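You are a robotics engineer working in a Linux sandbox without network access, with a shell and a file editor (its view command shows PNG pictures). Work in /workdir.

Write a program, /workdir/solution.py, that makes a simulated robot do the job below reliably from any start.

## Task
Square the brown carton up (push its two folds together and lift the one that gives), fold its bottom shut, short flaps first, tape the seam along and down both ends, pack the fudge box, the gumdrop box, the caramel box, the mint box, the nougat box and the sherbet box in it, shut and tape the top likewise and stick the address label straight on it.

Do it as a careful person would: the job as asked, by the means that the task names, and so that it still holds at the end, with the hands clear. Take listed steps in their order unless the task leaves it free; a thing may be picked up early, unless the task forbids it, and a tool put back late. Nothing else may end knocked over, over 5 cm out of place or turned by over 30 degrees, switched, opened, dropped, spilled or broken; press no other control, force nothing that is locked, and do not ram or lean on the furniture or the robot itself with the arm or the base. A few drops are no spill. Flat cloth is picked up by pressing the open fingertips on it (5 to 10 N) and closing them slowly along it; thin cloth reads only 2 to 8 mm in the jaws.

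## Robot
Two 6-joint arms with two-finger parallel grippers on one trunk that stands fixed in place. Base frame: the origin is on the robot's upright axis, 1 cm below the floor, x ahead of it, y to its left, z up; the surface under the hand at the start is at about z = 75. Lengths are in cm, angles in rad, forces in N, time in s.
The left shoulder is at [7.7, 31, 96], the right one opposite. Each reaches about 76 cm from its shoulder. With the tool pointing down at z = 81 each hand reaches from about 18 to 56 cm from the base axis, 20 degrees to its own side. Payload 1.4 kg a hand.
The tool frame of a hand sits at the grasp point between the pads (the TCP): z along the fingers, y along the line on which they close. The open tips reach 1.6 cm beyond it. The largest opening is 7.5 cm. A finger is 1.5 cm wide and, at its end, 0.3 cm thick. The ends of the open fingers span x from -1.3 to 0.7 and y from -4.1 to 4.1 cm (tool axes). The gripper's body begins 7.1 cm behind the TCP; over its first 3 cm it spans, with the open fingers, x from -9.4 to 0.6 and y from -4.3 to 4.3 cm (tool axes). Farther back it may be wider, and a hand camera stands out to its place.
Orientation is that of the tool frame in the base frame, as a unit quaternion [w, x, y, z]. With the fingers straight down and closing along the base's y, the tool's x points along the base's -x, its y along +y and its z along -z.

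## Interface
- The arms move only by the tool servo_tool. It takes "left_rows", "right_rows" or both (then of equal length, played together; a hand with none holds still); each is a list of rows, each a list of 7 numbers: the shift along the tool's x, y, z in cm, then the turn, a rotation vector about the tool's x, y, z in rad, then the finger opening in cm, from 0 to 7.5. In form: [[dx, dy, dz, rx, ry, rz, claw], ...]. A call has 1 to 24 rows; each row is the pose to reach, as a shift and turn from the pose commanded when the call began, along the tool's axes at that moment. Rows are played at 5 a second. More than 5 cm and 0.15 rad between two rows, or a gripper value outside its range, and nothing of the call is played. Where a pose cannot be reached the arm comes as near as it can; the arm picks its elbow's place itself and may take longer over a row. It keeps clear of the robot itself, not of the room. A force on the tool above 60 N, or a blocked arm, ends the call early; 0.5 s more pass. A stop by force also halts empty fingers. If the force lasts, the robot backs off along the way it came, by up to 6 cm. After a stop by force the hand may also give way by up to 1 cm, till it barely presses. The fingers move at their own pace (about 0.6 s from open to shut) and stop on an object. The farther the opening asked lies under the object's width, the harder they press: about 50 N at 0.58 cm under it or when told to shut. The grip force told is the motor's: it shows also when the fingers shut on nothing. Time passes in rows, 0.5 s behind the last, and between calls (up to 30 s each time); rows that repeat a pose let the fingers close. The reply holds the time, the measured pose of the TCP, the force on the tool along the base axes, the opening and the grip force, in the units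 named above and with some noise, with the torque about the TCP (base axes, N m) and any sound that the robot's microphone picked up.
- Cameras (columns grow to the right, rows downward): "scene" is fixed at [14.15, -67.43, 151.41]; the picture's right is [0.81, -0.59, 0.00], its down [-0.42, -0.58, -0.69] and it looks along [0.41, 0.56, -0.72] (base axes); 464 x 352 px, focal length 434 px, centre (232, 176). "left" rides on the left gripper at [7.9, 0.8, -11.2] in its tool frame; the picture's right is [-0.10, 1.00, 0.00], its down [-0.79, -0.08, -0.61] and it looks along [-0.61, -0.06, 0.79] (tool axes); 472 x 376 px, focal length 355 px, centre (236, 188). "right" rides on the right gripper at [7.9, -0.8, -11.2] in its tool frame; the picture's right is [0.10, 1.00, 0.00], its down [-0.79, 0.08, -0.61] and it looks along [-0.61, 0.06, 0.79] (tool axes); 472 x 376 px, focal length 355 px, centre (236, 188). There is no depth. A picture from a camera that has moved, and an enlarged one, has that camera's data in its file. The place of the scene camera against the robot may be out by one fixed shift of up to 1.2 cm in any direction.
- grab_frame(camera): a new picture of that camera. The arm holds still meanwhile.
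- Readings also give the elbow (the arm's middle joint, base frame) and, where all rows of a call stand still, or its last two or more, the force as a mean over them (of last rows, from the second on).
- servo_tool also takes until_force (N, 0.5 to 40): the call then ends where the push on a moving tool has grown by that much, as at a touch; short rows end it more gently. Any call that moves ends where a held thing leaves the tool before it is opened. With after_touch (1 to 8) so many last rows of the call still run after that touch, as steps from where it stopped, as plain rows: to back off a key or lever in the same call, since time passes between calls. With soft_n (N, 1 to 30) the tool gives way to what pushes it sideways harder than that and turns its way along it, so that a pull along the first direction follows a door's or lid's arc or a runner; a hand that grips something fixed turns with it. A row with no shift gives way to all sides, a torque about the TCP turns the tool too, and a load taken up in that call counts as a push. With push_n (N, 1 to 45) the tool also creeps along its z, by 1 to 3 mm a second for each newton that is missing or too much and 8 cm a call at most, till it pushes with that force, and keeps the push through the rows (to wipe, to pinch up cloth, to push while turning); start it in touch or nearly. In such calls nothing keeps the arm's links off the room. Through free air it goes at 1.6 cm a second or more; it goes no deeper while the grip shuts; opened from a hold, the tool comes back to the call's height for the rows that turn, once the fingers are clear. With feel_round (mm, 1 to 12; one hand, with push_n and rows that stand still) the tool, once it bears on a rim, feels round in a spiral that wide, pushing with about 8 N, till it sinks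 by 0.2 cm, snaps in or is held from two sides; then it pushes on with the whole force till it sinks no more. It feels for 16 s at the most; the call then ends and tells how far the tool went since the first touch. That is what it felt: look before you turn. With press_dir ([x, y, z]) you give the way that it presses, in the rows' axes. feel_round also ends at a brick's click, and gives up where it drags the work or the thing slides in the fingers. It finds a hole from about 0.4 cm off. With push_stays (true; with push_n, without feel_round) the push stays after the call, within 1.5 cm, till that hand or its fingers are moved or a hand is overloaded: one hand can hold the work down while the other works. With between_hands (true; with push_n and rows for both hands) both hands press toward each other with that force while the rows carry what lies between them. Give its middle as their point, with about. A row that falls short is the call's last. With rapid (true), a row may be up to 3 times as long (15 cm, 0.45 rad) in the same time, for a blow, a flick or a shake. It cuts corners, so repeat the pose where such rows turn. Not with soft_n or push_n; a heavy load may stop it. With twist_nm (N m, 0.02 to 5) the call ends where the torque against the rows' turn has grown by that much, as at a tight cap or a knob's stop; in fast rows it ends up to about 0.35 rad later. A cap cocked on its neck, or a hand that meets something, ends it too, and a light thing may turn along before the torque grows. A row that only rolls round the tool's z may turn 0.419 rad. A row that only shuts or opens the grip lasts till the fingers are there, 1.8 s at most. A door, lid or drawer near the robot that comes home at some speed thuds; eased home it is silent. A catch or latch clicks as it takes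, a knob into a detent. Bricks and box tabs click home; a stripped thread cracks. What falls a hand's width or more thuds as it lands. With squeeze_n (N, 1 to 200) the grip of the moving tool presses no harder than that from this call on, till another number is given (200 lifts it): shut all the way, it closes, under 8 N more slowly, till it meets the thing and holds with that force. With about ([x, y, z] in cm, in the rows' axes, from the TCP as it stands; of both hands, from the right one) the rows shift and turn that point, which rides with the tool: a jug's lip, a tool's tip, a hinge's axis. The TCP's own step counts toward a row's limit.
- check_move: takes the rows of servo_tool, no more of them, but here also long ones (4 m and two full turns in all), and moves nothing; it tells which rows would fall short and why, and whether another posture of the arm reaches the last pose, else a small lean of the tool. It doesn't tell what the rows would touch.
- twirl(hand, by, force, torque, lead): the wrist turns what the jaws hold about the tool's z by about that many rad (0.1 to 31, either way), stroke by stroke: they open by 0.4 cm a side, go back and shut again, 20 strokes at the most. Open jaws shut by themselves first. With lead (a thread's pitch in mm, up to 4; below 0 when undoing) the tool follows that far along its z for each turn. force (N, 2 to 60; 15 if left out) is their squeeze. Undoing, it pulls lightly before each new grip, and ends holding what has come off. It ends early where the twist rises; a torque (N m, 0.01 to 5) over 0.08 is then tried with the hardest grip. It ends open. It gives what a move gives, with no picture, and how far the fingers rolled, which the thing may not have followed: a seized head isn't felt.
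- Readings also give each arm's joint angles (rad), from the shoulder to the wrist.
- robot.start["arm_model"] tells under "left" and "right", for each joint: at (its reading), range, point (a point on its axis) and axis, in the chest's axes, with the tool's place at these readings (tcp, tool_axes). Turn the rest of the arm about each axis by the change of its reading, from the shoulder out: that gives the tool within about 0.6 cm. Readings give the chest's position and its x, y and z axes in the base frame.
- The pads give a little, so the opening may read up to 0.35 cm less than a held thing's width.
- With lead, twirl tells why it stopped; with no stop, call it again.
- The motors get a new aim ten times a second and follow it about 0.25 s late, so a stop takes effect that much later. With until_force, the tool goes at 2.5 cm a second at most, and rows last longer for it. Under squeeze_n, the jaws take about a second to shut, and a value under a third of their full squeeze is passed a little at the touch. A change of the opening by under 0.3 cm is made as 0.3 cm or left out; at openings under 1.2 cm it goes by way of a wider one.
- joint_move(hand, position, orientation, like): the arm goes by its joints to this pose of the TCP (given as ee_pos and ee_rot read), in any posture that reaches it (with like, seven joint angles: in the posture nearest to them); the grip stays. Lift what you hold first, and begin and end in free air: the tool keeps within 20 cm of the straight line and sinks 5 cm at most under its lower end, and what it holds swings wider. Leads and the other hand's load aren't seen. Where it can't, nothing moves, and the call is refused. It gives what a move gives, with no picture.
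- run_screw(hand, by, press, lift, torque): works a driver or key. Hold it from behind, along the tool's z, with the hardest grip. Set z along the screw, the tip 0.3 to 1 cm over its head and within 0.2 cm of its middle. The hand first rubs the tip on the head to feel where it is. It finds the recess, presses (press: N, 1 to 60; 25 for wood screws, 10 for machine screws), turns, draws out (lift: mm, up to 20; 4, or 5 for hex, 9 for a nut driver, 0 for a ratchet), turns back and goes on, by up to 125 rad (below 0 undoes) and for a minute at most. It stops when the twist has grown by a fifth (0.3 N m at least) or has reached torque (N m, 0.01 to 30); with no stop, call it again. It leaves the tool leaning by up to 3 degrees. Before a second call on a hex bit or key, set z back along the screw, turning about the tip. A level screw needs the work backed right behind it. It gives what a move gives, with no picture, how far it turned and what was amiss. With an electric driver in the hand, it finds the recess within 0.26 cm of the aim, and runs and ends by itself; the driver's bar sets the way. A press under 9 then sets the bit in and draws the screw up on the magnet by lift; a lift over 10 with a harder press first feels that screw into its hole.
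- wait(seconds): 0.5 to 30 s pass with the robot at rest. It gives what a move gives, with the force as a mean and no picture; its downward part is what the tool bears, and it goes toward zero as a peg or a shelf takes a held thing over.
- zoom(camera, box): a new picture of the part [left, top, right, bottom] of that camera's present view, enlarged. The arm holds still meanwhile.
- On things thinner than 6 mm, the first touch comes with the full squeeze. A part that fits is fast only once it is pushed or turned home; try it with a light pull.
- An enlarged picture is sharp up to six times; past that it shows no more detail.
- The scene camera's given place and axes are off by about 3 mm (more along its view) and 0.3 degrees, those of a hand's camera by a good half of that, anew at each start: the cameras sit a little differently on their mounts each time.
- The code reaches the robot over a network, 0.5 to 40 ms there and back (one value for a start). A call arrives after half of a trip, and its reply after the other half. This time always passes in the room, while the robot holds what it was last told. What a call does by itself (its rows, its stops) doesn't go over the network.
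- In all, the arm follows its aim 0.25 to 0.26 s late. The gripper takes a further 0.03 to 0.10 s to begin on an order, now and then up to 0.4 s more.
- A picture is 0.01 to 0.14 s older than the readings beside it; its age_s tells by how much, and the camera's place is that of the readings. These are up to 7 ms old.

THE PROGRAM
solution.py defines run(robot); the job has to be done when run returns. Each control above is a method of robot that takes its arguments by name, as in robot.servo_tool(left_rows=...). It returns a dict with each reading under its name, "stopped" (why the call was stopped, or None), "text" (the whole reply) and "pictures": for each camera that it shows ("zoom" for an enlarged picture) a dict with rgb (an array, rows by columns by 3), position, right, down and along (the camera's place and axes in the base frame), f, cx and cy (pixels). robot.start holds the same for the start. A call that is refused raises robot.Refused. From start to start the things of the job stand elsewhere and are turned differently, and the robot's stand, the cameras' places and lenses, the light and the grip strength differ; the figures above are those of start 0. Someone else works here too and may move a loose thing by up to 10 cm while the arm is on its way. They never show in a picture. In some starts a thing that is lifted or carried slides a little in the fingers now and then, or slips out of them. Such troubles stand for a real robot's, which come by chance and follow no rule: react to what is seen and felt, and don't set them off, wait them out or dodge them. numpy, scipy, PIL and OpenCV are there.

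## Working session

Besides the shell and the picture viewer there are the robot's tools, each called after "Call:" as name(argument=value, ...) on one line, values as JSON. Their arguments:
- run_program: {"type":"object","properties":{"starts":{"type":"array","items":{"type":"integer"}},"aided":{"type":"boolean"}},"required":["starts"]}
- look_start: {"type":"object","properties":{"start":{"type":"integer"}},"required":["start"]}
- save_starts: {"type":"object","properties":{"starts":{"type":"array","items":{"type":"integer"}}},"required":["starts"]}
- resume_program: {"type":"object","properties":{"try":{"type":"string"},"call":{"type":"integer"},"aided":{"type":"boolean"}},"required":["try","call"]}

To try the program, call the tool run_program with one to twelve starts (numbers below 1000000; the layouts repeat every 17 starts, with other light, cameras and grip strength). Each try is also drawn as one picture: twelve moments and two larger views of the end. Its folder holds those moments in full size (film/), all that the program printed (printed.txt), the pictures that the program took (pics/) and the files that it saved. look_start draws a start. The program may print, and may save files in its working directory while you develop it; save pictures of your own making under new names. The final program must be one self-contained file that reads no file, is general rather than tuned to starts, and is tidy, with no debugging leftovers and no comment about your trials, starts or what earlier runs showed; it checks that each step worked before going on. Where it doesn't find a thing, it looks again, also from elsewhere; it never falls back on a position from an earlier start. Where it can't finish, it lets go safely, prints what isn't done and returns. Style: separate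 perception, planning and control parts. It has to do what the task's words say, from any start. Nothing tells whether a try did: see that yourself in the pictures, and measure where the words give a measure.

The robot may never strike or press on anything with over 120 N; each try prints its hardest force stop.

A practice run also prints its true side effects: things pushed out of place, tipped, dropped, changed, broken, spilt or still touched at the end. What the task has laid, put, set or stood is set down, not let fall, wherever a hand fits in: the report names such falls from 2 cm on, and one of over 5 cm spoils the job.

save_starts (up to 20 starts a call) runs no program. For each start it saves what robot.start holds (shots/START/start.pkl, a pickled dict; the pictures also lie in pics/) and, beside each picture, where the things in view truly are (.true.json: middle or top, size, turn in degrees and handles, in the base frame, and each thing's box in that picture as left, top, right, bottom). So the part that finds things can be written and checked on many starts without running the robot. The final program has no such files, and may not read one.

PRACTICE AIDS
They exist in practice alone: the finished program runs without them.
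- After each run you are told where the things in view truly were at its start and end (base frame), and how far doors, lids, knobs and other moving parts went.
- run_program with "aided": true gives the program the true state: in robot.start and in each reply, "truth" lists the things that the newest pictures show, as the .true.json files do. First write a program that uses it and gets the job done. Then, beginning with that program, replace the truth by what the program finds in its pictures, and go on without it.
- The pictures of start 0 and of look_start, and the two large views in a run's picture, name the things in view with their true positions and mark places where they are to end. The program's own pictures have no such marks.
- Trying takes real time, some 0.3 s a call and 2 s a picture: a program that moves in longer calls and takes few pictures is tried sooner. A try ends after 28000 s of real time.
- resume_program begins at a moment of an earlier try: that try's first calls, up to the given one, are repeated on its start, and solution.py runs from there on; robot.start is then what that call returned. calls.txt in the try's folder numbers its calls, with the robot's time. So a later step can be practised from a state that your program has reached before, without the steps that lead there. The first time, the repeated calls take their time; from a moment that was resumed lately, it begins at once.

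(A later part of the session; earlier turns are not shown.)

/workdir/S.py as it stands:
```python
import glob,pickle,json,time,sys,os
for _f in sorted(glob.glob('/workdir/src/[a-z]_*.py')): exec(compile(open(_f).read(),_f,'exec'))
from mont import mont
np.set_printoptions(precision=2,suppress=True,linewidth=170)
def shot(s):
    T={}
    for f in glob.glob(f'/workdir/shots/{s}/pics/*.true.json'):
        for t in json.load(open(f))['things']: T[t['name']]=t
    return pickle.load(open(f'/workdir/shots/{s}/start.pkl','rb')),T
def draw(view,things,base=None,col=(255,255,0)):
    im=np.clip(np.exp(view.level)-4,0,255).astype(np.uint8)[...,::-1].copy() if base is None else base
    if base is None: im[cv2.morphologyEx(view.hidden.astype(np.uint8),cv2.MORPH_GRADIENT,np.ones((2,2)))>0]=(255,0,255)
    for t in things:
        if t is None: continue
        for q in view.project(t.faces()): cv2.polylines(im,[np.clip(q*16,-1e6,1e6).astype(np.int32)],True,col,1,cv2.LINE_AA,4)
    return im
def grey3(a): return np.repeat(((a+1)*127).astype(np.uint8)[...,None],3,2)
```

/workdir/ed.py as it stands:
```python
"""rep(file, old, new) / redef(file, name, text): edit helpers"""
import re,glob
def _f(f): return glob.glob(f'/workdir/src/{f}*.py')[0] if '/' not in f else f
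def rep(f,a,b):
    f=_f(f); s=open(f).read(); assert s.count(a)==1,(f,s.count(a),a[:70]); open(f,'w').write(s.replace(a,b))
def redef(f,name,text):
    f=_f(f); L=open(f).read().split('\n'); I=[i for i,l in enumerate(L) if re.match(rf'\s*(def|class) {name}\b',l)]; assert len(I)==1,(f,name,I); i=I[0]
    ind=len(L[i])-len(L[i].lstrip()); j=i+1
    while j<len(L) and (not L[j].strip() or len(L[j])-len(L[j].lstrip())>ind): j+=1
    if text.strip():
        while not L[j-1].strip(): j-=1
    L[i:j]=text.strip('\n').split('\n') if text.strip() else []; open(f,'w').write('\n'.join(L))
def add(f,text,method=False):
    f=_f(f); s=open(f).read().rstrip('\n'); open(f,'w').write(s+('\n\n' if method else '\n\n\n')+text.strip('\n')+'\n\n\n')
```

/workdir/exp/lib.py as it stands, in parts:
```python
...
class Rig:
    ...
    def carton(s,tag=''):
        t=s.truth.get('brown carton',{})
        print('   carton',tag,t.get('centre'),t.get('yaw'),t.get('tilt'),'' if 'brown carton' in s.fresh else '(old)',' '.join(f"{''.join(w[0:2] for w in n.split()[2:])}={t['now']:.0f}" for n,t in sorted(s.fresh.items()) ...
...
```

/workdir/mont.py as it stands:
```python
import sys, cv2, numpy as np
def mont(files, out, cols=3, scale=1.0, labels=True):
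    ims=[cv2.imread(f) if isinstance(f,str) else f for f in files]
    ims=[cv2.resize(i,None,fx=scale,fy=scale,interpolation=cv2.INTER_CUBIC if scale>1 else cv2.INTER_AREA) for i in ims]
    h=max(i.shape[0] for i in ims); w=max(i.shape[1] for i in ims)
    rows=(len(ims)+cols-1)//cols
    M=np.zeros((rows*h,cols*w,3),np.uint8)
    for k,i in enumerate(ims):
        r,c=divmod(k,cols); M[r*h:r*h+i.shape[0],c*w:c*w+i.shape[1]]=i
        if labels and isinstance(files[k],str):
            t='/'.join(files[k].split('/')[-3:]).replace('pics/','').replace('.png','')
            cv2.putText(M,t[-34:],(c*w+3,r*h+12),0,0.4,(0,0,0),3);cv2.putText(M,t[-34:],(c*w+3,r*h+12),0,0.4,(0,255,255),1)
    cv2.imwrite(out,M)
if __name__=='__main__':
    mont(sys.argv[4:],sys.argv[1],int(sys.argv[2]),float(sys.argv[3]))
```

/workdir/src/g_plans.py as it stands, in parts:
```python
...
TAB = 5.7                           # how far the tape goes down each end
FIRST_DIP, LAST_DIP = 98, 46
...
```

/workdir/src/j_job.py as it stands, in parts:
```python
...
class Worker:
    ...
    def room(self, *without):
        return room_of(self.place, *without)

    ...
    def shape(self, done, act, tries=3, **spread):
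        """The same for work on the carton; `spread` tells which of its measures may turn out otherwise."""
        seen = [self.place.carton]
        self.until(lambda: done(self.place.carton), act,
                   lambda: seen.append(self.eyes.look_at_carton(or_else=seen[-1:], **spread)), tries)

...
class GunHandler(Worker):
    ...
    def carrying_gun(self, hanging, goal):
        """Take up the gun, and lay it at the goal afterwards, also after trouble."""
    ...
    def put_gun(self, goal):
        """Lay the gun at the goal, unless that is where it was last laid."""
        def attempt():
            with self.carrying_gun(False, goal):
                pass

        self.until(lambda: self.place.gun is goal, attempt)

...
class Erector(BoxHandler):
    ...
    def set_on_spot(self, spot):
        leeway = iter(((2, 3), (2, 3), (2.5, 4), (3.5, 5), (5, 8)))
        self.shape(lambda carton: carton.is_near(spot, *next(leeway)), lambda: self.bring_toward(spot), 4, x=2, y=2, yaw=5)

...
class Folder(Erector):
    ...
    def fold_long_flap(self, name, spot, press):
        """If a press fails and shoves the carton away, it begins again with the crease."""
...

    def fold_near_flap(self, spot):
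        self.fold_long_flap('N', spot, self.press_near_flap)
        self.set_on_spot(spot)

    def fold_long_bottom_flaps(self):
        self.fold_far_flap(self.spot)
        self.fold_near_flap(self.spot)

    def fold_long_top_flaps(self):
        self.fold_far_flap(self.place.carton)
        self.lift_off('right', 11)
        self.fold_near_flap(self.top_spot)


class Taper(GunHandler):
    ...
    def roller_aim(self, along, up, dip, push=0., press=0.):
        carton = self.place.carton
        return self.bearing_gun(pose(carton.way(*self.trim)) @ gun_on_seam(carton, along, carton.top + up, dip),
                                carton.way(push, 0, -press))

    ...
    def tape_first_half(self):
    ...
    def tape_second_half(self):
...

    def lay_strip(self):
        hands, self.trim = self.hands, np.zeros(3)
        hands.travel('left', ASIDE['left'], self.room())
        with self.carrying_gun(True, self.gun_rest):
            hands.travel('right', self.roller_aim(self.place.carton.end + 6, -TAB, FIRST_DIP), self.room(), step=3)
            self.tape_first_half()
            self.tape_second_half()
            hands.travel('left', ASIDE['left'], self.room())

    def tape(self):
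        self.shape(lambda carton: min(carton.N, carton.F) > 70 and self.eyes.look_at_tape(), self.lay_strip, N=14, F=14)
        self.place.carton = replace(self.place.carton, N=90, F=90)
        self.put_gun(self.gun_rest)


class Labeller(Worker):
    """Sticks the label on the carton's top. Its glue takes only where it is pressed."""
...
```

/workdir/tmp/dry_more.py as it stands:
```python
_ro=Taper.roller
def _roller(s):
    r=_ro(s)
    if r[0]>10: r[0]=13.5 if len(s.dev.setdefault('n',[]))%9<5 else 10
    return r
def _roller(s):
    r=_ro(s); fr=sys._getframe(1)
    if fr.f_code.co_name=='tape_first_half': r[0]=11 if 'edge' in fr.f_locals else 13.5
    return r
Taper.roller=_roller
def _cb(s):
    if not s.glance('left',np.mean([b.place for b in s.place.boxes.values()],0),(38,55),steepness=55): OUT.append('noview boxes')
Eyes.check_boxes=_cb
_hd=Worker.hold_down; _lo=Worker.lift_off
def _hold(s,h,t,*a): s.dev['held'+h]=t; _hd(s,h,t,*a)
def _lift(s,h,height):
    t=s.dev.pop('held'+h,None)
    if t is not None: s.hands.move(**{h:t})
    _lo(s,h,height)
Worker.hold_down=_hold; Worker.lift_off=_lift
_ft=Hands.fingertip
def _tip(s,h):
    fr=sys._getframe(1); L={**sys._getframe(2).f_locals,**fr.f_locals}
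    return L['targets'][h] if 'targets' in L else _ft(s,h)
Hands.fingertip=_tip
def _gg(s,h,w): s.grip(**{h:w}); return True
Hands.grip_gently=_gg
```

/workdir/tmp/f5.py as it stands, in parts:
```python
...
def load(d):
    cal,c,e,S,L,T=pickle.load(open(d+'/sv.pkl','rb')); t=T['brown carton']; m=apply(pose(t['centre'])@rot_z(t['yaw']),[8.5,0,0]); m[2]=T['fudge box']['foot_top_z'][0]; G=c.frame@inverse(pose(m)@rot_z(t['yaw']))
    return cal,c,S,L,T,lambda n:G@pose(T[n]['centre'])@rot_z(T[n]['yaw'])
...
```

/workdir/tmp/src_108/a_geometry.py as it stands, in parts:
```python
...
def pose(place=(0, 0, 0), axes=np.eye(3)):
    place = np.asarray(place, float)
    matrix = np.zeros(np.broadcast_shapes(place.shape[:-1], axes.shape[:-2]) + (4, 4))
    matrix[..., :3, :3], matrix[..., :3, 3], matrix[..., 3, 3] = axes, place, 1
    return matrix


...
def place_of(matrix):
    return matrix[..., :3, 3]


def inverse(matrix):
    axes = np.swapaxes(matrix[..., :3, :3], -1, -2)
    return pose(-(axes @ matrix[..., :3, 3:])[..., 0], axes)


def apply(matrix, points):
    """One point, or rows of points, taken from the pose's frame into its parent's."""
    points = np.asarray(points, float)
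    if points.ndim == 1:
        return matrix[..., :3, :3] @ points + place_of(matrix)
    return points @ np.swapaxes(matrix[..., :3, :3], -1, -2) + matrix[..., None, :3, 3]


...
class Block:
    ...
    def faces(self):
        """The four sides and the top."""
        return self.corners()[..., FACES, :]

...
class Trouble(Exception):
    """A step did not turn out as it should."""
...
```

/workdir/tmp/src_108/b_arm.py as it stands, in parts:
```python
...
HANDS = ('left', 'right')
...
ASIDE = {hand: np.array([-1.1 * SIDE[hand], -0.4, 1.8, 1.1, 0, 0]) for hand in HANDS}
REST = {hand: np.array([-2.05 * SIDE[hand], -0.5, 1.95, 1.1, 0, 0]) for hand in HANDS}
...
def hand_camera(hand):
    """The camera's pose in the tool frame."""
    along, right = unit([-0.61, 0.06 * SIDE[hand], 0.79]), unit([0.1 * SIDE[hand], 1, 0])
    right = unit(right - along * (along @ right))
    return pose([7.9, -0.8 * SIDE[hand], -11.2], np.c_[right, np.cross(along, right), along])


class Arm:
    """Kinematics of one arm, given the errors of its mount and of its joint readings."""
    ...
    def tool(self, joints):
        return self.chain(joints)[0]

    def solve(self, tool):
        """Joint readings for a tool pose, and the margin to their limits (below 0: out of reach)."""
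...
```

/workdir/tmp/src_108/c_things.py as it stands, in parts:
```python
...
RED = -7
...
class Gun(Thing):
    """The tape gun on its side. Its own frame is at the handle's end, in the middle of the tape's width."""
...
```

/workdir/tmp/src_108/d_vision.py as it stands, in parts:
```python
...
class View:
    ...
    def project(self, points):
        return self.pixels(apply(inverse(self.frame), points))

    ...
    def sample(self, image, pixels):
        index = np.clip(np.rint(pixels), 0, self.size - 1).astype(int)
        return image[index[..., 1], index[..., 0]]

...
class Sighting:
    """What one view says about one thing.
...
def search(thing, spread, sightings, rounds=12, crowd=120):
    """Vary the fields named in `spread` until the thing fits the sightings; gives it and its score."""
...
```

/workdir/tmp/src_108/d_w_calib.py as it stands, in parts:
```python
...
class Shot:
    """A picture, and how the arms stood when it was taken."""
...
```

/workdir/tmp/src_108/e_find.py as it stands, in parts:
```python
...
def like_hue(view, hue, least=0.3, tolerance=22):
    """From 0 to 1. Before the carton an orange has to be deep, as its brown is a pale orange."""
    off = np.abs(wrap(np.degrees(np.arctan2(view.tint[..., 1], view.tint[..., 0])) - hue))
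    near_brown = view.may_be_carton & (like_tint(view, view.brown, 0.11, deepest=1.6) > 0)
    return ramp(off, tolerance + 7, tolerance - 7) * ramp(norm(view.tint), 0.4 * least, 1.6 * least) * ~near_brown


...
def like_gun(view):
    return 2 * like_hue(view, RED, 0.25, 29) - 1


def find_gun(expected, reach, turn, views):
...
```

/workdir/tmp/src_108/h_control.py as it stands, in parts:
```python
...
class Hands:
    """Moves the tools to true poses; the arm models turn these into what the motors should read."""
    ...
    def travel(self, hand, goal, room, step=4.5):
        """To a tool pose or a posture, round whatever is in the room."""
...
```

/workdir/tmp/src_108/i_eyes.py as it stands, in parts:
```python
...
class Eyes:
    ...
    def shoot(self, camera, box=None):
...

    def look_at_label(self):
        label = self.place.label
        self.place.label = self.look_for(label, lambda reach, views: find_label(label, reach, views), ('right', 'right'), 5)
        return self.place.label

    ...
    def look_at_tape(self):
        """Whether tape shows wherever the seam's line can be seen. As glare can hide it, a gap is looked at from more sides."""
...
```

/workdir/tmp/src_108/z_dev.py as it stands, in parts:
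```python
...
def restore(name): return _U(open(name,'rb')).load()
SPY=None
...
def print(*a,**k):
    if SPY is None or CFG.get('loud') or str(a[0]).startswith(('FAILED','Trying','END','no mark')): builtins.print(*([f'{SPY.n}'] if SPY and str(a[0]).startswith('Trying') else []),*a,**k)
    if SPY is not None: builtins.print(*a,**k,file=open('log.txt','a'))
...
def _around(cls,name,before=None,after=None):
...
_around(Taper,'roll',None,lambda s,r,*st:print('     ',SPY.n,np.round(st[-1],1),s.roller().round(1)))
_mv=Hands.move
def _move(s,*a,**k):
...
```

```bash
cd /workdir && export PYTHONPATH=$PYTHONPATH:. OMP_NUM_THREADS=1 OPENBLAS_NUM_THREADS=1 && cat > tmp/e1.py <<'EOF'
from ed import *
rep('i_','''    def look_at_label(self):''','''    def gun_slide(self, grasp):
        """How far the held gun has slid toward the fingertips."""
        view = self.calibration.view(replace(self.shoot('right'), loads=dict.fromkeys(HANDS)))
        view.frame = grasp @ inverse(self.hands.tool('right')) @ view.frame
        gun, _ = search(Gun(0, 0, -Gun.HALF_WIDTH, 0), dict(x=1.2, y=0.2, table=1.2), [Sighting(view, like_gun(view))])
        return -place_of(gun.own_frame)[2]

    def look_at_label(self):''')
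redef('j_','lay_strip','''    def lay_strip(self, spot, most_slide):
        hands, self.trim = self.hands, np.zeros(3)
        self.set_on_spot(spot)
        hands.travel('left', ASIDE['left'], self.room())
        with self.carrying_gun(True, self.gun_rest):
            hands.travel('right', self.roller_aim(self.place.carton.end + 6, -TAB, FIRST_DIP), self.room(), step=3)
            if self.eyes.gun_slide(self.grasp) > most_slide:
                raise Trouble('the tape gun has slid in the fingers')
            self.tape_first_half()
            self.tape_second_half()
            hands.travel('left', ASIDE['left'], self.room())
''')
redef('j_','tape','''    def tape(self):
        spot, slides = self.top_spot if self.place.carton.contents else self.spot, iter((1.1, 1.3, 2, np.inf))
        self.shape(lambda carton: min(carton.N, carton.F) > 70 and self.eyes.look_at_tape(),
                   lambda: self.lay_strip(spot, next(slides)), 4, N=14, F=14)
        self.place.carton = replace(self.place.carton, N=90, F=90)
        self.put_gun(self.gun_rest)
''')
redef('j_','fold_near_flap','')
rep('j_',"self.fold_near_flap(self.spot)","self.fold_long_flap('N', self.spot, self.press_near_flap)")
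rep('j_',"self.fold_near_flap(self.top_spot)","self.fold_long_flap('N', self.top_spot, self.press_near_flap)")
rep('z_',"_mv=Hands.move","_around(Eyes,'gun_slide',None,lambda s,r,*a:print('  ',SPY.n,'gun slide %.1f'%r))\n_mv=Hands.move")
EOF
python tmp/e1.py; echo "Eyes.gun_slide=lambda *a:0" >> tmp/dry_more.py; echo '{}' > dev.json; ./build; tail -3 runs/108_start130/log.txt | cut -c1-250; ls runs/108_start130 runs/108_start130/pics | grep -v json | tr '\n' ' '; cat tmp/sv.py | head -30; ./show around best_contrast
```

```text
FAILED look over the table 84 Trouble('not found: tape gun') survey:2085 < g:3168 < survey:2319 < run:3268
runs/108_start130: calls.txt fail.pkl film film.png log.txt pics printed.txt solution.py  runs/108_start130/pics: 000_left.png 000_right.png 000_scene.png 005_scene.png 006_zoom.png 007_zoom.png 008_zoom.png 009_zoom.png 013_left.png 015_left.png 017_left.png 020_left.png 024_left.png 026_left.png 028_left.png 031_left.png 033_left.png 036_left.png 038_left.png 042_left.png 048_right.png 050_right.png 053_right.png 055_right.png 057_right.png 060_right.png 062_right.png 064_right.png 067_right.png 069_right.png 073_right.png 076_right.png 082_right.png 086_right.png 090_right.png 092_right.png 096_right.png 098_right.png 102_right.png 104_right.png """show the shots of a saved look with their hidden masks: sv.py look.pkl [first last]"""
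from S import *
import sys
d=restore(sys.argv[1]); T=[]; a=[int(x) for x in sys.argv[2:]] or [0,5]
print([sh.camera for sh in d['shots']])
for sh in d['shots'][a[0]:a[1]]:
    v=d['cal'].view(sh); im=sh.picture['rgb'][...,::-1].copy()
    cv2.drawContours(im,cv2.findContours(v.hidden.astype(np.uint8),cv2.RETR_LIST,cv2.CHAIN_APPROX_NONE)[0],-1,(0,0,255),1); T.append(cv2.resize(im,(330,250)))
cv2.imwrite('tmp/m.png',np.hstack(T))
# e_find.py
def around(thing, reach, step, yaws):
    """Guesses within reach of a thing."""
    offsets = np.arange(-reach, reach + 0.1, step)
    x, y, yaw = grid(thing.x + offsets, thing.y + offsets, thing.yaw + np.asarray(yaws))
    return replace(thing, x=x, y=y, yaw=yaw)
# e_find.py
def best_contrast(guesses, views, images, inside, outside):
    """The guess for which the images, over all views, are highest at `inside` against `outside`."""
    points = apply(guesses.frame, np.vstack([inside, outside])).astype(np.float32)
    total, count = np.zeros((2, len(points)))
    for view, image in zip(views, images):
        pixels = view.project(points)
        values = np.where(view.shows(pixels), view.sample(np.where(view.hidden, np.nan, image), pixels), np.nan)
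        steps = np.clip(values[:, :len(inside)] - values[:, len(inside):], -1, 1)
        total, count = total + np.nansum(steps, 1), count + np.isfinite(steps).sum(1)
    contrast = total / (count + 0.25 * len(inside) * np.sqrt(len(views)))
    return guesses.moved_to(guesses.frame[contrast.argmax()]), contrast.max()
```

```bash
cd /workdir && P=runs/108_start130/pics; rm -f tmp/m.png; python3 mont.py tmp/m.png 4 0.6 $P/005_scene.png $P/069_right.png $P/073_right.png $P/082_right.png $P/086_right.png $P/096_right.png $P/098_right.png $P/102_right.png; export PYTHONPATH=$PYTHONPATH:. ; python -c "
from S import *
J=restore('runs/108_start130/fail.pkl'); print(J.place.carton.place, J.place.label, J.eyes.calibration.colours)
K=restore('runs/094_start11/mark0.pkl')[0]; print(K.place.gun,K.place.carton.place)"; ./show like_hue
```

```text
[ 29.34 -20.14  74.43] Label(x=np.float64(45.67647014620426), y=np.float64(-48.920542563177726), table=np.float64(74.434230067561), yaw=np.float64(-3.3449318259418783), scale=1.0, height=np.float64(7.3931639882394125), bent=0.0) {'scene': (array([ 0.01, -0.03], dtype=float32), array([ 0.18, -0.32], dtype=float32), np.float32(5.1508203)), 'left': (array([ 0.05, -0.03], dtype=float32), array([ 0.18, -0.26], dtype=float32), np.float32(5.1680436)), 'right': (array([ 0., -0.], dtype=float32), array([ 0. , -0.2], dtype=float32), np.float32(5.5561647))}
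Gun(x=np.float64(13.842463348493034), y=np.float64(-63.87718580286593), table=np.float64(74.96681274637695), yaw=np.float64(9.334541840407883), scale=1.0) [ 29.63 -19.55  74.97]
# e_find.py
def like_hue(view, hue, least=0.3, tolerance=22):
    """From 0 to 1. Before the carton an orange has to be deep, as its brown is a pale orange."""
    off = np.abs(wrap(np.degrees(np.arctan2(view.tint[..., 1], view.tint[..., 0])) - hue))
    near_brown = view.may_be_carton & (like_tint(view, view.brown, 0.11, deepest=1.6) > 0)
    return ramp(off, tolerance + 7, tolerance - 7) * ramp(norm(view.tint), 0.4 * least, 1.6 * least) * ~near_brown
```

View /workdir/tmp/m.png

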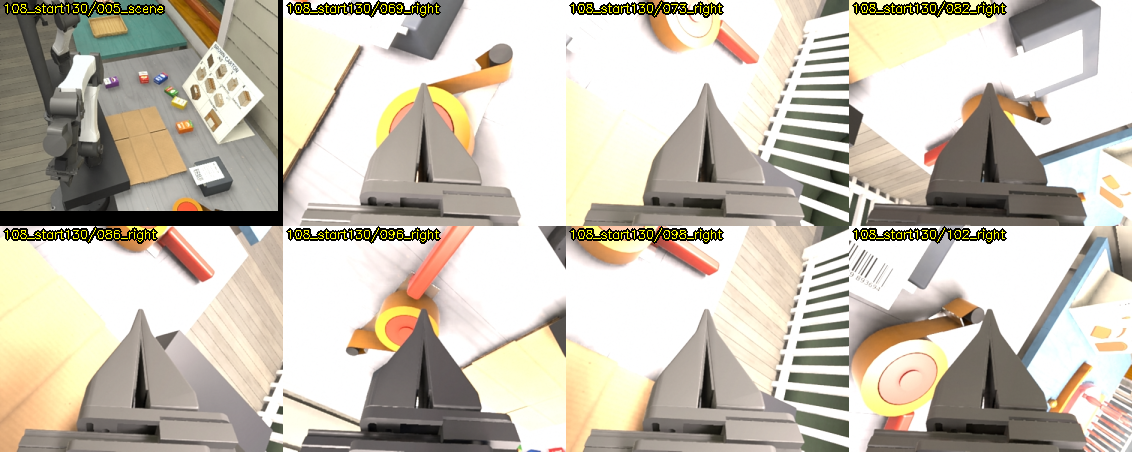

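```bash
cd /workdir && export PYTHONPATH=$PYTHONPATH:. OMP_NUM_THREADS=1 OPENBLAS_NUM_THREADS=1 && cat runs/108_start130/pics/096_right.json | head -c 600; echo; cat > tmp/rs.py <<'EOF'
"""rebuild survey shots from a run's pics: shots(run)"""
from S import *
import glob,json
def shots(run,last=200):
    R=[]
    for f in sorted(glob.glob(f'/workdir/runs/{run}/pics/*.json')):
        n,cam=f.split('/')[-1][:-5].split('_')
        if not 0<int(n)<=last: continue
        p={k:np.array(v) if isinstance(v,list) else v for k,v in json.load(open(f)).items()}; p['rgb']=cv2.imread(f[:-4]+'png')[...,::-1]; j=dict(REST); cam='scene' if cam=='zoom' else cam
        if cam in HANDS: j[cam]=Arm(cam).solve(pose(p['position'],np.stack([p['right'],p['down'],p['along']],1))@inverse(hand_camera(cam)))[0]
        R.append(Shot(cam,p,j,dict.fromkeys(HANDS,0.),dict.fromkeys(HANDS))); R[-1].picture['n']=n
    return R
EOF
cat > tmp/q.py <<'EOF'
from tmp.rs import *
import S
J=restore('runs/108_start130/fail.pkl'); SH=shots('108_start130'); V=[J.eyes.calibration.view(s) for s in SH]
for v,s in zip(V,SH): v.n=s.picture['n']
x,y,t=J.place.carton.place
bc=S.best_contrast; ag=S.agreement
def b(*a): r=bc(*a); print('seed',r[0].place,r[0].yaw,r[1]); return r
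def a(t,s): r=ag(t,s); print(s.view.n,t.place,t.yaw,r); return r
S.best_contrast=b; S.agreement=a
print(find_gun(Gun(x-13,y-40,t,0),21,60,V),RED)
EOF
python tmp/q.py; sed -n '/def learn_colours/,/^    def /p' src/d_w_calib.py; ./show like_box like_tint sight_carton
```

```text
{"position": [9.64, -71.29, 106.03], "right": [-0.6057, 0.7856, -0.1263], "down": [0.5036, 0.5014, 0.7035], "along": [0.6161, 0.3625, -0.6993], "f": 354.6, "cx": 236.0, "cy": 188.0, "age_s": 0.053}
seed [ 13.34 -63.14  74.43] 4.0 0.45235430680298133
104 [ 14.03 -64.69  74.43] 8.726104334061981 (np.float64(0.28361344537815125), np.float64(0.7880794701986755))
060 [ 14.03 -64.69  74.43] 8.726104334061981 (np.float64(0.5415778251599147), np.float64(1.0))
073 [ 14.03 -64.69  74.43] 8.726104334061981 (np.float64(0.22267206477732793), np.float64(0.8372881355932204))
026 [ 14.03 -64.69  74.43] 8.726104334061981 (np.float64(0.8773584905660378), np.float64(0.2523809523809524))
098 [ 14.03 -64.69  74.43] 8.726104334061981 (np.float64(0.4353448275862069), np.float64(0.49256900212314225))
None -7
    def learn_colours(self, shots, carton):
        """From the flat carton and the table round it."""
        for camera in {shot.camera for shot in shots}:
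            card, table = [], []
            for view in (self.view(shot) for shot in shots if shot.camera == camera):
                pixels = view.lattice(4)[~view.hidden[::4, ::4]]
                points = view.on_level(pixels, carton.table)
                distance = np.min([block.distance(points) for block in carton.blocks()], 0)
                colours = view.sample(np.dstack([view.tint + view.grey, view.light]), pixels)
                card.append(colours[distance < 0.7])
                table.append(colours[(distance > 2) & (distance < 12)])
            card, table = np.median(np.vstack(card), 0), np.median(np.vstack(table), 0)
            self.colours[camera] = table[:2], card[:2] - table[:2], table[2]

    def fit(self, shots, carton):
# e_find.py
def like_box(view, name, place):
    """Likeness to the box's two colours or, less so, to its white; the print on it is filled in. Glare tells nothing."""
    _, hue, band_hue = BOXES[name]
    table_light = np.percentile(view.sample(view.light, view.project(place + ring(7.5, 0, 24))), 60)
    white = np.maximum(0.7 * ramp(view.light - table_light, 0.03, 0.13), 0.5 * (view.light > 5.48)) * (norm(view.tint) < 0.25)
    likeness = np.maximum.reduce([like_hue(view, hue), like_hue(view, band_hue), white])
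    size = int(0.5 * view.focal / norm(place_of(view.frame) - place)) * 2 + 1
    return 2 * cv2.morphologyEx(likeness, cv2.MORPH_CLOSE, cv2.getStructuringElement(cv2.MORPH_ELLIPSE, (size, size))) - 1
# e_find.py
def like_tint(view, tint, tolerance, palest=0.5, deepest=2.):
    """Likeness to a colour whose tint may be off sideways by the tolerance, and paler or deeper."""
    depth = view.tint @ (tint / (tint @ tint))
    off = np.abs(view.tint @ (unit(tint)[::-1] * [1, -1]))
    return 2 * np.minimum.reduce([ramp(depth, palest - 0.25, palest + 0.25), ramp(depth, deepest + 0.3, deepest - 0.3),
                                  ramp(off, 1.5 * tolerance, 0.5 * tolerance)]) - 1
# e_find.py
def sight_carton(view):
    """Dark pixels, as in the carton's inside or on the robot, have no tint to go by, and a deep brown may be tape."""
    likeness = np.maximum(like_tint(view, view.brown, 0.13), np.minimum(like_tint(view, view.brown, 0.3, 1.5, 4), 0))
    return Sighting(view, likeness * ramp(view.light, 3.6, 4.1))
```

```bash
cd /workdir && export PYTHONPATH=$PYTHONPATH:. OMP_NUM_THREADS=1 OPENBLAS_NUM_THREADS=1 && cat >> tmp/q.py <<'EOF'
g=Gun(14.03,-64.69,74.43,8.7); T=[]
for v,s in zip(V,SH):
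    if v.n in('104','060','073','098','096'):
        im=s.picture['rgb'][...,::-1].copy(); lk=np.dstack([(127+127*Sighting(v,like_gun(v)).likeness).astype(np.uint8)]*3).copy()
        for f in g.faces(): cv2.polylines(lk,[np.rint(v.project(f)).astype(np.int32)],True,(0,0,255),1)
        print(v.n,[v.sample(s.picture['rgb'],v.project(apply(g.own_frame,p))) for p in ([6,0,1.2],[19.2,4,2.5])])
        T.append(cv2.resize(np.vstack([im,lk]),None,fx=.5,fy=.5,interpolation=cv2.INTER_AREA))
cv2.imwrite('tmp/m.png',np.hstack(T))
EOF
rm tmp/m.png; python tmp/q.py | tail -5
```

```text
060 [array([255, 255, 253], dtype=uint8), array([255, 198, 166], dtype=uint8)]
073 [array([246, 199, 170], dtype=uint8), array([255, 252, 241], dtype=uint8)]
096 [array([255, 156, 123], dtype=uint8), array([102,  97,  96], dtype=uint8)]
098 [array([255, 233, 205], dtype=uint8), array([254, 197, 167], dtype=uint8)]
104 [array([255, 222, 197], dtype=uint8), array([254, 203, 177], dtype=uint8)]
```

View /workdir/tmp/m.png

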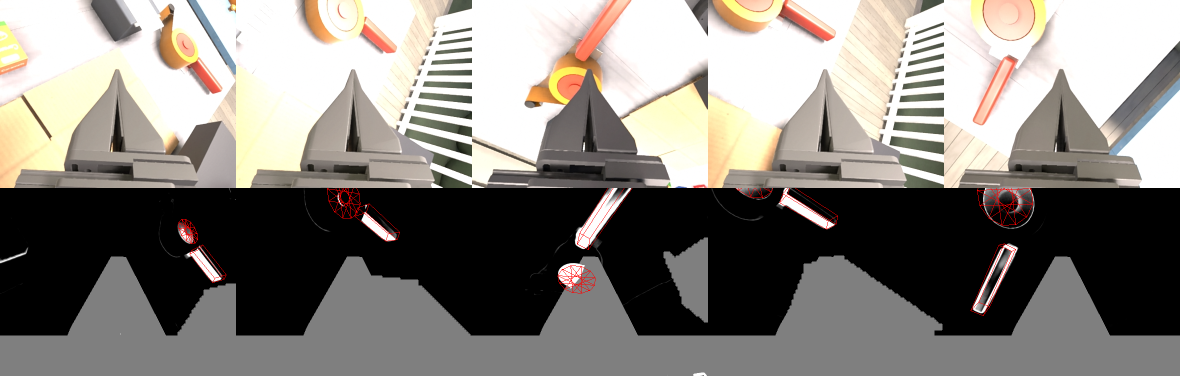

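```bash
cd /workdir && export PYTHONPATH=$PYTHONPATH:. OMP_NUM_THREADS=1 OPENBLAS_NUM_THREADS=1 && python - <<'EOF'
from S import *
import glob
D={}
for f in sorted(glob.glob('runs/*/mark0.pkl')):
    try: c=restore(f)[0].eyes.calibration.colours; D[int(f.split('start')[1].split('/')[0])]=[int(np.exp(c[k][2])) for k in('scene','left','right')]
    except Exception as e: pass
print(sorted(D.items()))
EOF
./show find_box find_label; grep -n "^BOXES" -A9 src/c_things.py
```

```text
[(0, [189, 178, 170]), (1, [175, 169, 168]), (2, [146, 159, 173]), (3, [161, 186, 173]), (4, [165, 172, 170]), (5, [182, 202, 186]), (6, [143, 185, 148]), (7, [204, 217, 213]), (8, [176, 166, 204]), (9, [141, 141, 156]), (10, [159, 163, 157]), (11, [151, 168, 167]), (12, [155, 139, 171]), (13, [151, 157, 172]), (14, [210, 205, 185]), (15, [196, 216, 203]), (16, [169, 166, 189]), (104, [186, 188, 192]), (105, [209, 183, 191]), (106, [170, 161, 160]), (107, [188, 177, 177]), (108, [168, 146, 168]), (109, [221, 232, 198]), (111, [145, 194, 198]), (112, [164, 165, 154]), (114, [170, 187, 185]), (118, [147, 162, 174]), (119, [160, 154, 142]), (120, [240, 207, 232]), (124, [164, 196, 159]), (126, [156, 161, 163]), (127, [148, 151, 166]), (128, [204, 181, 221]), (131, [175, 187, 193]), (132, [178, 162, 197]), (133, [158, 163, 182]), (134, [174, 173, 169])]
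# e_find.py
def find_box(name, expected, reach, views, others):
    """The named box within reach of where it is expected, but not on one of the other things.

    Only a wide search reckons that it may lie on another face.
    """
    size, hue, _ = BOXES[name]
    guesses = around(expected, reach, 1, [0])
    free = np.all([block.distance(guesses.place + UP) > 1.2 for thing in others for block in thing.blocks()], 0)
    if not free.any():
        return None
    guesses = replace(guesses, x=guesses.x[free], y=guesses.y[free], yaw=expected.yaw)
    seed, contrast = best_contrast(guesses, views, [like_hue(view, hue) for view in views],
                                   np.vstack([ring(1.3, 2), ring(2.6, 1.5)]), ring(6.5, 2, 16))
    if contrast < 0.1:
        return None
    best, best_score = None, 0
    for shape in np.take(size, [(0, 1, 2), (0, 2, 1), (1, 2, 0)]) if reach > 10 else [expected.shape]:
        box, score = fit_seed(replace(seed, scale=1., shape=tuple(shape)), dict(x=1.2, y=1.2, yaw=50, scale=0.05), views,
                              lambda view: like_box(view, name, seed.place))
        if score > 1.35 * best_score:
            best, best_score = box, score
    return best
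# e_find.py
def find_label(expected, reach, views):
    """The white label against the dark top of its feeder."""
    along, across = grid([-2, 0.3, 2.6, 4.8], [-1, 1])
    inside = np.vstack([vec(along, 3 * across, expected.height), vec(4.8, [-2.5, 0, 2.5], expected.height),
                        vec(-4.8, [-3, 3], expected.height)])
    outside = np.vstack([vec(along, 4.8 * across, expected.height), vec(7, [-2.5, 0, 2.5, -4.8, 4.8], expected.height)])
    seed, contrast = best_contrast(around(expected, reach, 1.2, range(-60, 61, 10)), views,
                                   [view.light for view in views], inside, outside)
    if contrast < 0.4:
        return None
    return fit_seed(seed, dict(x=1, y=1, yaw=6, height=0.2), views, lambda view: like_paper(view, seed))[0]
171:BOXES = {'fudge': ((8.0, 5.2, 3.4), 55, -55), 'gumdrop': ((7.8, 5.0, 2.8), RED, -88),
172-         'caramel': ((7.5, 5.0, 3.25), -51, -127), 'mint': ((7.05, 4.55, 2.2), -128, RED),
173-         'nougat': ((8.0, 4.45, 2.8), 128, RED), 'sherbet': ((7.25, 4.8, 3.0), -85, -85)}
174-PLAINEST_FIRST = ('fudge', 'nougat', 'sherbet', 'caramel', 'mint', 'gumdrop')   # whose hue is on no other box
175-
176-
177-@dataclass(frozen=True)
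178-class Gun(Thing):
179-    """The tape gun on its side. Its own frame is at the handle's end, in the middle of the tape's width."""
180-    HALF_WIDTH = 2.9
```

```bash
cd /workdir && export PYTHONPATH=$PYTHONPATH:. OMP_NUM_THREADS=1 OPENBLAS_NUM_THREADS=1 && cat > tmp/e1.py <<'EOF'
from ed import *
redef('e_','like_gun','''def like_gun(view):
    """Where the picture is overexposed, any warm tint may be its red."""
    washed_out = (view.level[..., 0] > 5.5) & (view.tint[..., 0] - view.tint[..., 1] > 0.05)
    return np.maximum(2 * like_hue(view, RED, 0.25, 29), washed_out) - 1
''')
EOF
python tmp/e1.py; ./build; python tmp/q.py | head -7 | cut -c1-150; echo == 133; sed -n '/^#1 /,$p' runs/108_start133/log.txt | grep -v "let_go\|draw_back\|sync\|lower\|gripped" | cut -c1-170 | head -90
```

```text
seed [ 13.34 -63.14  74.43] 4.0 0.4687280939004681
104 [ 14.01 -64.62  74.43] 8.523575864201842 (np.float64(0.8209876543209876), np.float64(0.26955074875207985))
060 [ 14.01 -64.62  74.43] 8.523575864201842 (np.float64(0.8038585209003215), np.float64(0.6645299145299145))
073 [ 14.01 -64.62  74.43] 8.523575864201842 (np.float64(0.4392156862745098), np.float64(0.4322033898305085))
026 [ 14.01 -64.62  74.43] 8.523575864201842 (np.float64(0.8878504672897196), np.float64(0.25355450236966826))
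098 [ 14.01 -64.62  74.43] 8.523575864201842 (np.float64(0.7709923664122137), np.float64(0.279317697228145))
Gun(x=np.float64(14.007546928834246), y=np.float64(-64.62482361463685), table=np.float64(74.434230067561), yaw=np.float64(8.523575864201842), scale=1.
== 133
#1 lay the tape g @83 2s
   88 mint (39.8,26.1,-3) [6.5 4.2 2. ] (array([-0.3,  0.2, -0.1]), 1, [4.2, 6.6, 2.1])
   114 . take_box:11 | l tip -37.1 -7.5 6.7 lag 0.0 0.1 0.1 F 0 -1 -3 g4.2/4
   119 . move_box:10 | l tip -61.1 1.0 6.3 lag 0.0 -0.2 -0.4 F -0 1 -1 g7.5/0
   127 fudge (53.7,23.4,-37) [7.4 4.8 3.1] (array([-0.2,  0.3, -0. ]), 0, [4.9, 7.5, 3.2])
   151 . take_box:11 | l tip -33.5 5.8 6.2 lag 0.2 0.4 0.6 F -0 -1 -2 g4.8/4
   156 . move_box:10 | l tip -61.8 -11.4 5.8 lag 0.1 0.1 -0.0 F 0 0 -1 g7.5/0
   164 nougat (68.5,15.7,87) [7.4 4.1 2.6] (array([-0. ,  0.3, -0.1]), 0, [4.1, 7.5, 2.6])
   168 . drag_box:7 | l tip -25.5 19.7 2.6 lag -0.8 -2.3 -3.4 F 0 -2 7 g0.0/39
   170 . drag_box:9 | l tip -28.1 -9.9 -0.1 lag 0.1 -0.0 -0.0 F 1 2 -1 g0.0/39
   171 . drag_box:10 | l tip -26.6 -7.0 6.7 lag -0.0 0.0 -0.1 F 0 2 -4 g0.0/39
   189 nougat (68.7,16.1,87) [7.2 4.  2.5] (array([ 0. ,  0.7, -0.1]), 0, [4.1, 7.5, 2.6])
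   194 nougat (68.6,15.8,87) [7.4 4.1 2.6] (array([-0.1,  0.4, -0.1]), 0, [4.1, 7.5, 2.6])
   196 . drag_box:7 | l tip -25.5 19.8 2.6 lag -0.6 -2.0 -2.8 F -2 -6 6 g0.0/38
   198 . drag_box:9 | l tip -27.8 -9.7 0.4 lag 0.1 0.2 0.1 F 1 2 -1 g0.0/39
   199 . drag_box:10 | l tip -26.7 -7.0 6.8 lag -0.1 0.0 -0.2 F 0 -1 -2 g0.0/39
   217 nougat (65.4,15.9,84) [7.3 2.6 4.1] (array([ 0.2,  0.3, -0.1]), -6, [4.1, 7.5, 2.6])
   222 nougat (65.3,16.0,85) [7.4 2.6 4.1] (array([-0. ,  0.4, -0. ]), -5, [4.1, 7.5, 2.6])
   224 . drag_box:7 | l tip -25.9 16.4 3.9 lag -0.5 -1.7 -2.2 F 0 1 3 g0.0/39
   226 . drag_box:9 | l tip -27.8 -10.1 2.0 lag -0.0 0.1 0.1 F 0 2 -2 g0.0/39
   227 . drag_box:10 | l tip -26.9 -7.2 8.2 lag -0.1 -0.0 -0.1 F 0 -1 -1 g0.0/39
   245 nougat (61.8,16.1,86) [7.5 4.2 2.6] (array([-0.2,  0.2, -0.1]), 0, [4.1, 7.5, 2.6])
   250 nougat (61.9,16.1,86) [7.4 4.1 2.6] (array([-0.1,  0.2, -0.1]), 0, [4.1, 7.5, 2.6])
   252 . drag_box:7 | l tip -26.2 13.2 2.4 lag -0.5 -1.5 -1.7 F -1 -0 4 g0.0/39
   254 . drag_box:9 | l tip -28.0 -10.4 0.8 lag 0.0 0.1 0.2 F -0 2 -1 g0.0/39
   255 . drag_box:10 | l tip -27.1 -7.7 6.6 lag -0.0 0.1 0.0 F 1 -0 -1 g0.0/39
   273 nougat (58.9,16.4,86) [7.3 4.  2.5] (array([ 0.3,  0.3, -0.8]), -31, [4.1, 7.5, 2.6])
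   283 nougat (58.5,16.4,87) [7.3 2.5 4. ] (array([-0.1,  0.3, -0.1]), -30, [4.1, 7.5, 2.6])
   314 . take_box:11 | l tip -26.1 9.6 7.4 lag 0.2 0.4 0.6 F 0 -0 -1 g2.6/3
   319 . move_box:10 | l tip -53.3 4.9 7.0 lag 0.0 -0.0 0.0 F -1 2 -2 g7.5/0
   328 sherbet (73.0,2.9,95) [6.8 4.5 2.8] (array([ 0.1,  0.3, -0.1]), -1, [4.5, 6.8, 2.8])
   333 . drag_box:7 | l tip -12.6 24.0 3.1 lag -1.0 -2.5 -4.7 F -1 -4 5 g0.0/36
   335 . drag_box:9 | l tip -37.2 9.5 -0.1 lag -0.3 -0.3 -0.4 F 0 2 -1 g0.0/36
   336 . drag_box:10 | l tip -36.6 11.3 6.9 lag 0.1 0.1 -0.1 F 0 2 -2 g0.0/36
   354 sherbet (72.5,3.5,96) [6.9 4.6 2.9] (array([ 0.1,  0.4, -0.1]), 0, [4.5, 6.8, 2.8])
   360 sherbet (72.4,3.3,96) [6.8 4.5 2.8] (array([ 0. ,  0.2, -0.1]), 0, [4.5, 6.8, 2.8])
   364 . drag_box:7 | l tip -12.9 23.2 3.0 lag -1.2 -2.1 -4.2 F -3 -7 7 g0.0/36
   366 . drag_box:9 | l tip -37.8 8.9 -0.1 lag -0.1 -0.1 -0.1 F -0 1 -2 g0.0/36
   367 . drag_box:10 | l tip -37.0 10.8 6.8 lag 0.2 0.1 0.0 F -1 2 -2 g0.0/36
   385 sherbet (72.1,3.7,98) [6.9 4.6 2.9] (array([ 0. ,  0.3, -0.1]), 0, [4.5, 6.8, 2.8])
   391 sherbet (72.1,3.6,98) [6.8 4.5 2.8] (array([-0. ,  0.3, -0.1]), 0, [4.5, 6.8, 2.8])
   395 . drag_box:7 | l tip -13.2 23.0 3.0 lag -1.1 -2.2 -4.3 F -2 -2 5 g0.0/37
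   397 . drag_box:9 | l tip -37.9 8.5 -0.2 lag -0.4 -0.2 -0.3 F 0 1 -0 g0.0/36
   398 . drag_box:10 | l tip -37.3 10.5 6.8 lag -0.0 0.1 0.0 F -1 1 -2 g0.0/36
   416 sherbet (71.8,3.9,97) [7.  4.6 2.9] (array([-0. ,  0.4, -0.1]), -1, [4.5, 6.8, 2.8])
   422 sherbet (71.8,3.8,98) [6.8 4.5 2.8] (array([ 0. ,  0.2, -0.1]), 0, [4.5, 6.8, 2.8])
   426 . drag_box:7 | l tip -13.2 22.6 3.0 lag -1.3 -2.0 -4.1 F -0 -1 4 g0.0/36
   428 . drag_box:9 | l tip -38.4 8.1 -0.2 lag -0.1 0.0 -0.2 F 1 1 -1 g0.0/36
   429 . drag_box:10 | l tip -37.4 10.1 6.8 lag 0.0 0.2 0.1 F 0 2 -2 g0.0/36
   447 sherbet (71.3,4.2,97) [6.9 4.6 2.9] (array([ 0.1,  0.4, -0.1]), -2, [4.5, 6.8, 2.8])
   453 sherbet (71.4,4.1,99) [6.8 4.5 2.8] (array([ 0.1,  0.2, -0.1]), 0, [4.5, 6.8, 2.8])
   457 . drag_box:7 | l tip -13.7 22.2 3.0 lag -1.2 -2.1 -4.2 F -1 -4 6 g0.0/36
   459 . drag_box:9 | l tip -38.7 7.8 -0.1 lag -0.1 -0.1 -0.1 F 1 2 -1 g0.0/36
   460 . drag_box:10 | l tip -37.8 9.8 6.8 lag 0.1 0.0 -0.0 F -0 2 -2 g0.0/36
   478 sherbet (71.1,4.4,99) [6.9 4.5 2.8] (array([-0. ,  0.3, -0.1]), 0, [4.5, 6.8, 2.8])
   484 sherbet (71.1,4.5,99) [6.8 4.5 2.8] (array([-0. ,  0.5, -0.1]), 0, [4.5, 6.8, 2.8])
   488 . drag_box:7 | l tip -14.3 22.0 2.9 lag -0.8 -2.4 -4.0 F -2 -4 6 g0.0/36
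   490 . drag_box:9 | l tip -38.9 7.2 -0.2 lag -0.1 0.0 -0.0 F -0 2 -2 g0.0/36
   491 . drag_box:10 | l tip -38.3 9.4 6.6 lag 0.1 0.2 0.2 F -0 1 -0 g0.0/36
   509 sherbet (70.8,4.7,100) [6.8 4.5 2.8] (array([-0. ,  0.5, -0.1]), 0, [4.5, 6.8, 2.8])
   515 sherbet (70.8,4.7,100) [6.8 4.5 2.8] (array([-0. ,  0.4, -0.1]), 0, [4.5, 6.8, 2.8])
   519 . drag_box:7 | l tip -14.4 21.7 2.9 lag -1.2 -2.1 -3.9 F -3 -8 8 g0.0/36
   521 . drag_box:9 | l tip -39.3 7.1 -0.1 lag -0.1 0.1 0.0 F 0 3 -1 g0.0/36
   522 . drag_box:10 | l tip -38.5 9.2 6.8 lag 0.1 0.1 -0.0 F 0 -0 -3 g0.0/36
   540 sherbet (70.6,4.9,100) [6.8 4.5 2.8] (array([-0.1,  0.5, -0.1]), 0, [4.5, 6.8, 2.8])
   546 sherbet (70.7,4.8,100) [6.8 4.5 2.8] (array([ 0. ,  0.4, -0.1]), 0, [4.5, 6.8, 2.8])
   552 . nudge:7 | l tip -16.6 21.3 5.6 lag 0.0 0.1 0.1 F -1 -0 -2 g0.0/37
   560 sherbet (72.3,10.8,77) [6.9 4.5 2.8] (array([-0.1,  0.4, -0.1]), 0, [4.5, 6.8, 2.8])
   565 sherbet (72.2,10.7,76) [6.8 4.5 2.8] (array([-0.1,  0.3, -0.1]), -1, [4.5, 6.8, 2.8])
   567 . drag_box:7 | l tip -20.3 23.4 2.9 lag -0.8 -2.2 -3.7 F -0 0 5 g0.0/36
   569 . drag_box:9 | l tip -35.6 -2.1 -0.0 lag 0.1 0.3 0.2 F 1 1 -1 g0.0/36
   570 . drag_box:10 | l tip -34.9 1.0 7.1 lag 0.0 -0.3 -0.3 F 2 2 -2 g0.0/36
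   588 sherbet (68.9,11.7,78) [6.7 2.8 4.4] (array([ 0.1,  0.5, -0.1]), 1, [4.5, 6.8, 2.8])
   593 sherbet (68.7,11.3,77) [6.8 2.8 4.5] (array([-0. ,  0.1, -0.1]), 0, [4.5, 6.8, 2.8])
   597 . nudge:7 | l tip -18.4 23.8 7.3 lag 0.2 0.1 0.1 F 2 4 -1 g0.0/36
   605 sherbet (71.7,10.7,80) [6.7 2.8 4.4] (array([-0.9,  0.4,  0.7]), 0, [4.5, 6.8, 2.8])
   610 sherbet (71.8,10.9,79) [6.7 2.8 4.4] (array([-0.9,  0.6,  0.7]), -1, [4.5, 6.8, 2.8])
   612 . drag_box:7 | l tip -20.9 22.1 2.9 lag -0.3 -1.3 -2.0 F -3 -4 4 g0.0/36
   614 . drag_box:9 | l tip -31.8 -4.9 1.7 lag 0.0 0.3 0.1 F 0 1 -2 g0.0/36
   615 . drag_box:10 | l tip -30.9 -1.9 8.5 lag -0.1 -0.0 -0.1 F 1 -1 -2 g0.0/36
   633 sherbet (72.5,10.6,80) [6.9 4.5 2.8] (array([-0.2,  0.3, -0.1]), 0, [4.5, 6.8, 2.8])
   638 sherbet (72.6,10.6,81) [6.8 4.5 2.8] (array([-0. ,  0.4, -0.1]), 1, [4.5, 6.8, 2.8])
   643 . nudge:7 | l tip -22.5 23.9 5.1 lag 0.2 0.3 0.6 F -1 0 -1 g0.0/36
   651 sherbet (74.3,16.5,73) [6.9 4.5 2.8] (array([-0.1,  0.2, -0.1]), 0, [4.5, 6.8, 2.8])
   653 . drag_box:7 | l tip -26.0 25.8 3.0 lag -0.6 -2.4 -3.8 F -1 -8 7 g0.0/36
   655 . drag_box:9 | l tip -32.4 -3.5 -0.3 lag 0.0 0.2 0.3 F 1 0 -2 g0.0/36
   656 . drag_box:10 | l tip -31.7 -0.4 7.1 lag -0.1 -0.2 -0.2 F 1 1 -1 g0.0/36
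   674 sherbet (70.9,17.7,73) [6.8 2.8 4.5] (array([ 0. ,  0.5, -0.1]), -44, [4.5, 6.8, 2.8])
   679 sherbet (70.8,17.7,74) [6.8 2.8 4.5] (array([-0. ,  0.4, -0.1]), -43, [4.5, 6.8, 2.8])
   683 . nudge:7 | l tip -27.7 27.1 7.3 lag 0.1 0.1 0.1 F 2 4 -2 g0.0/36
```

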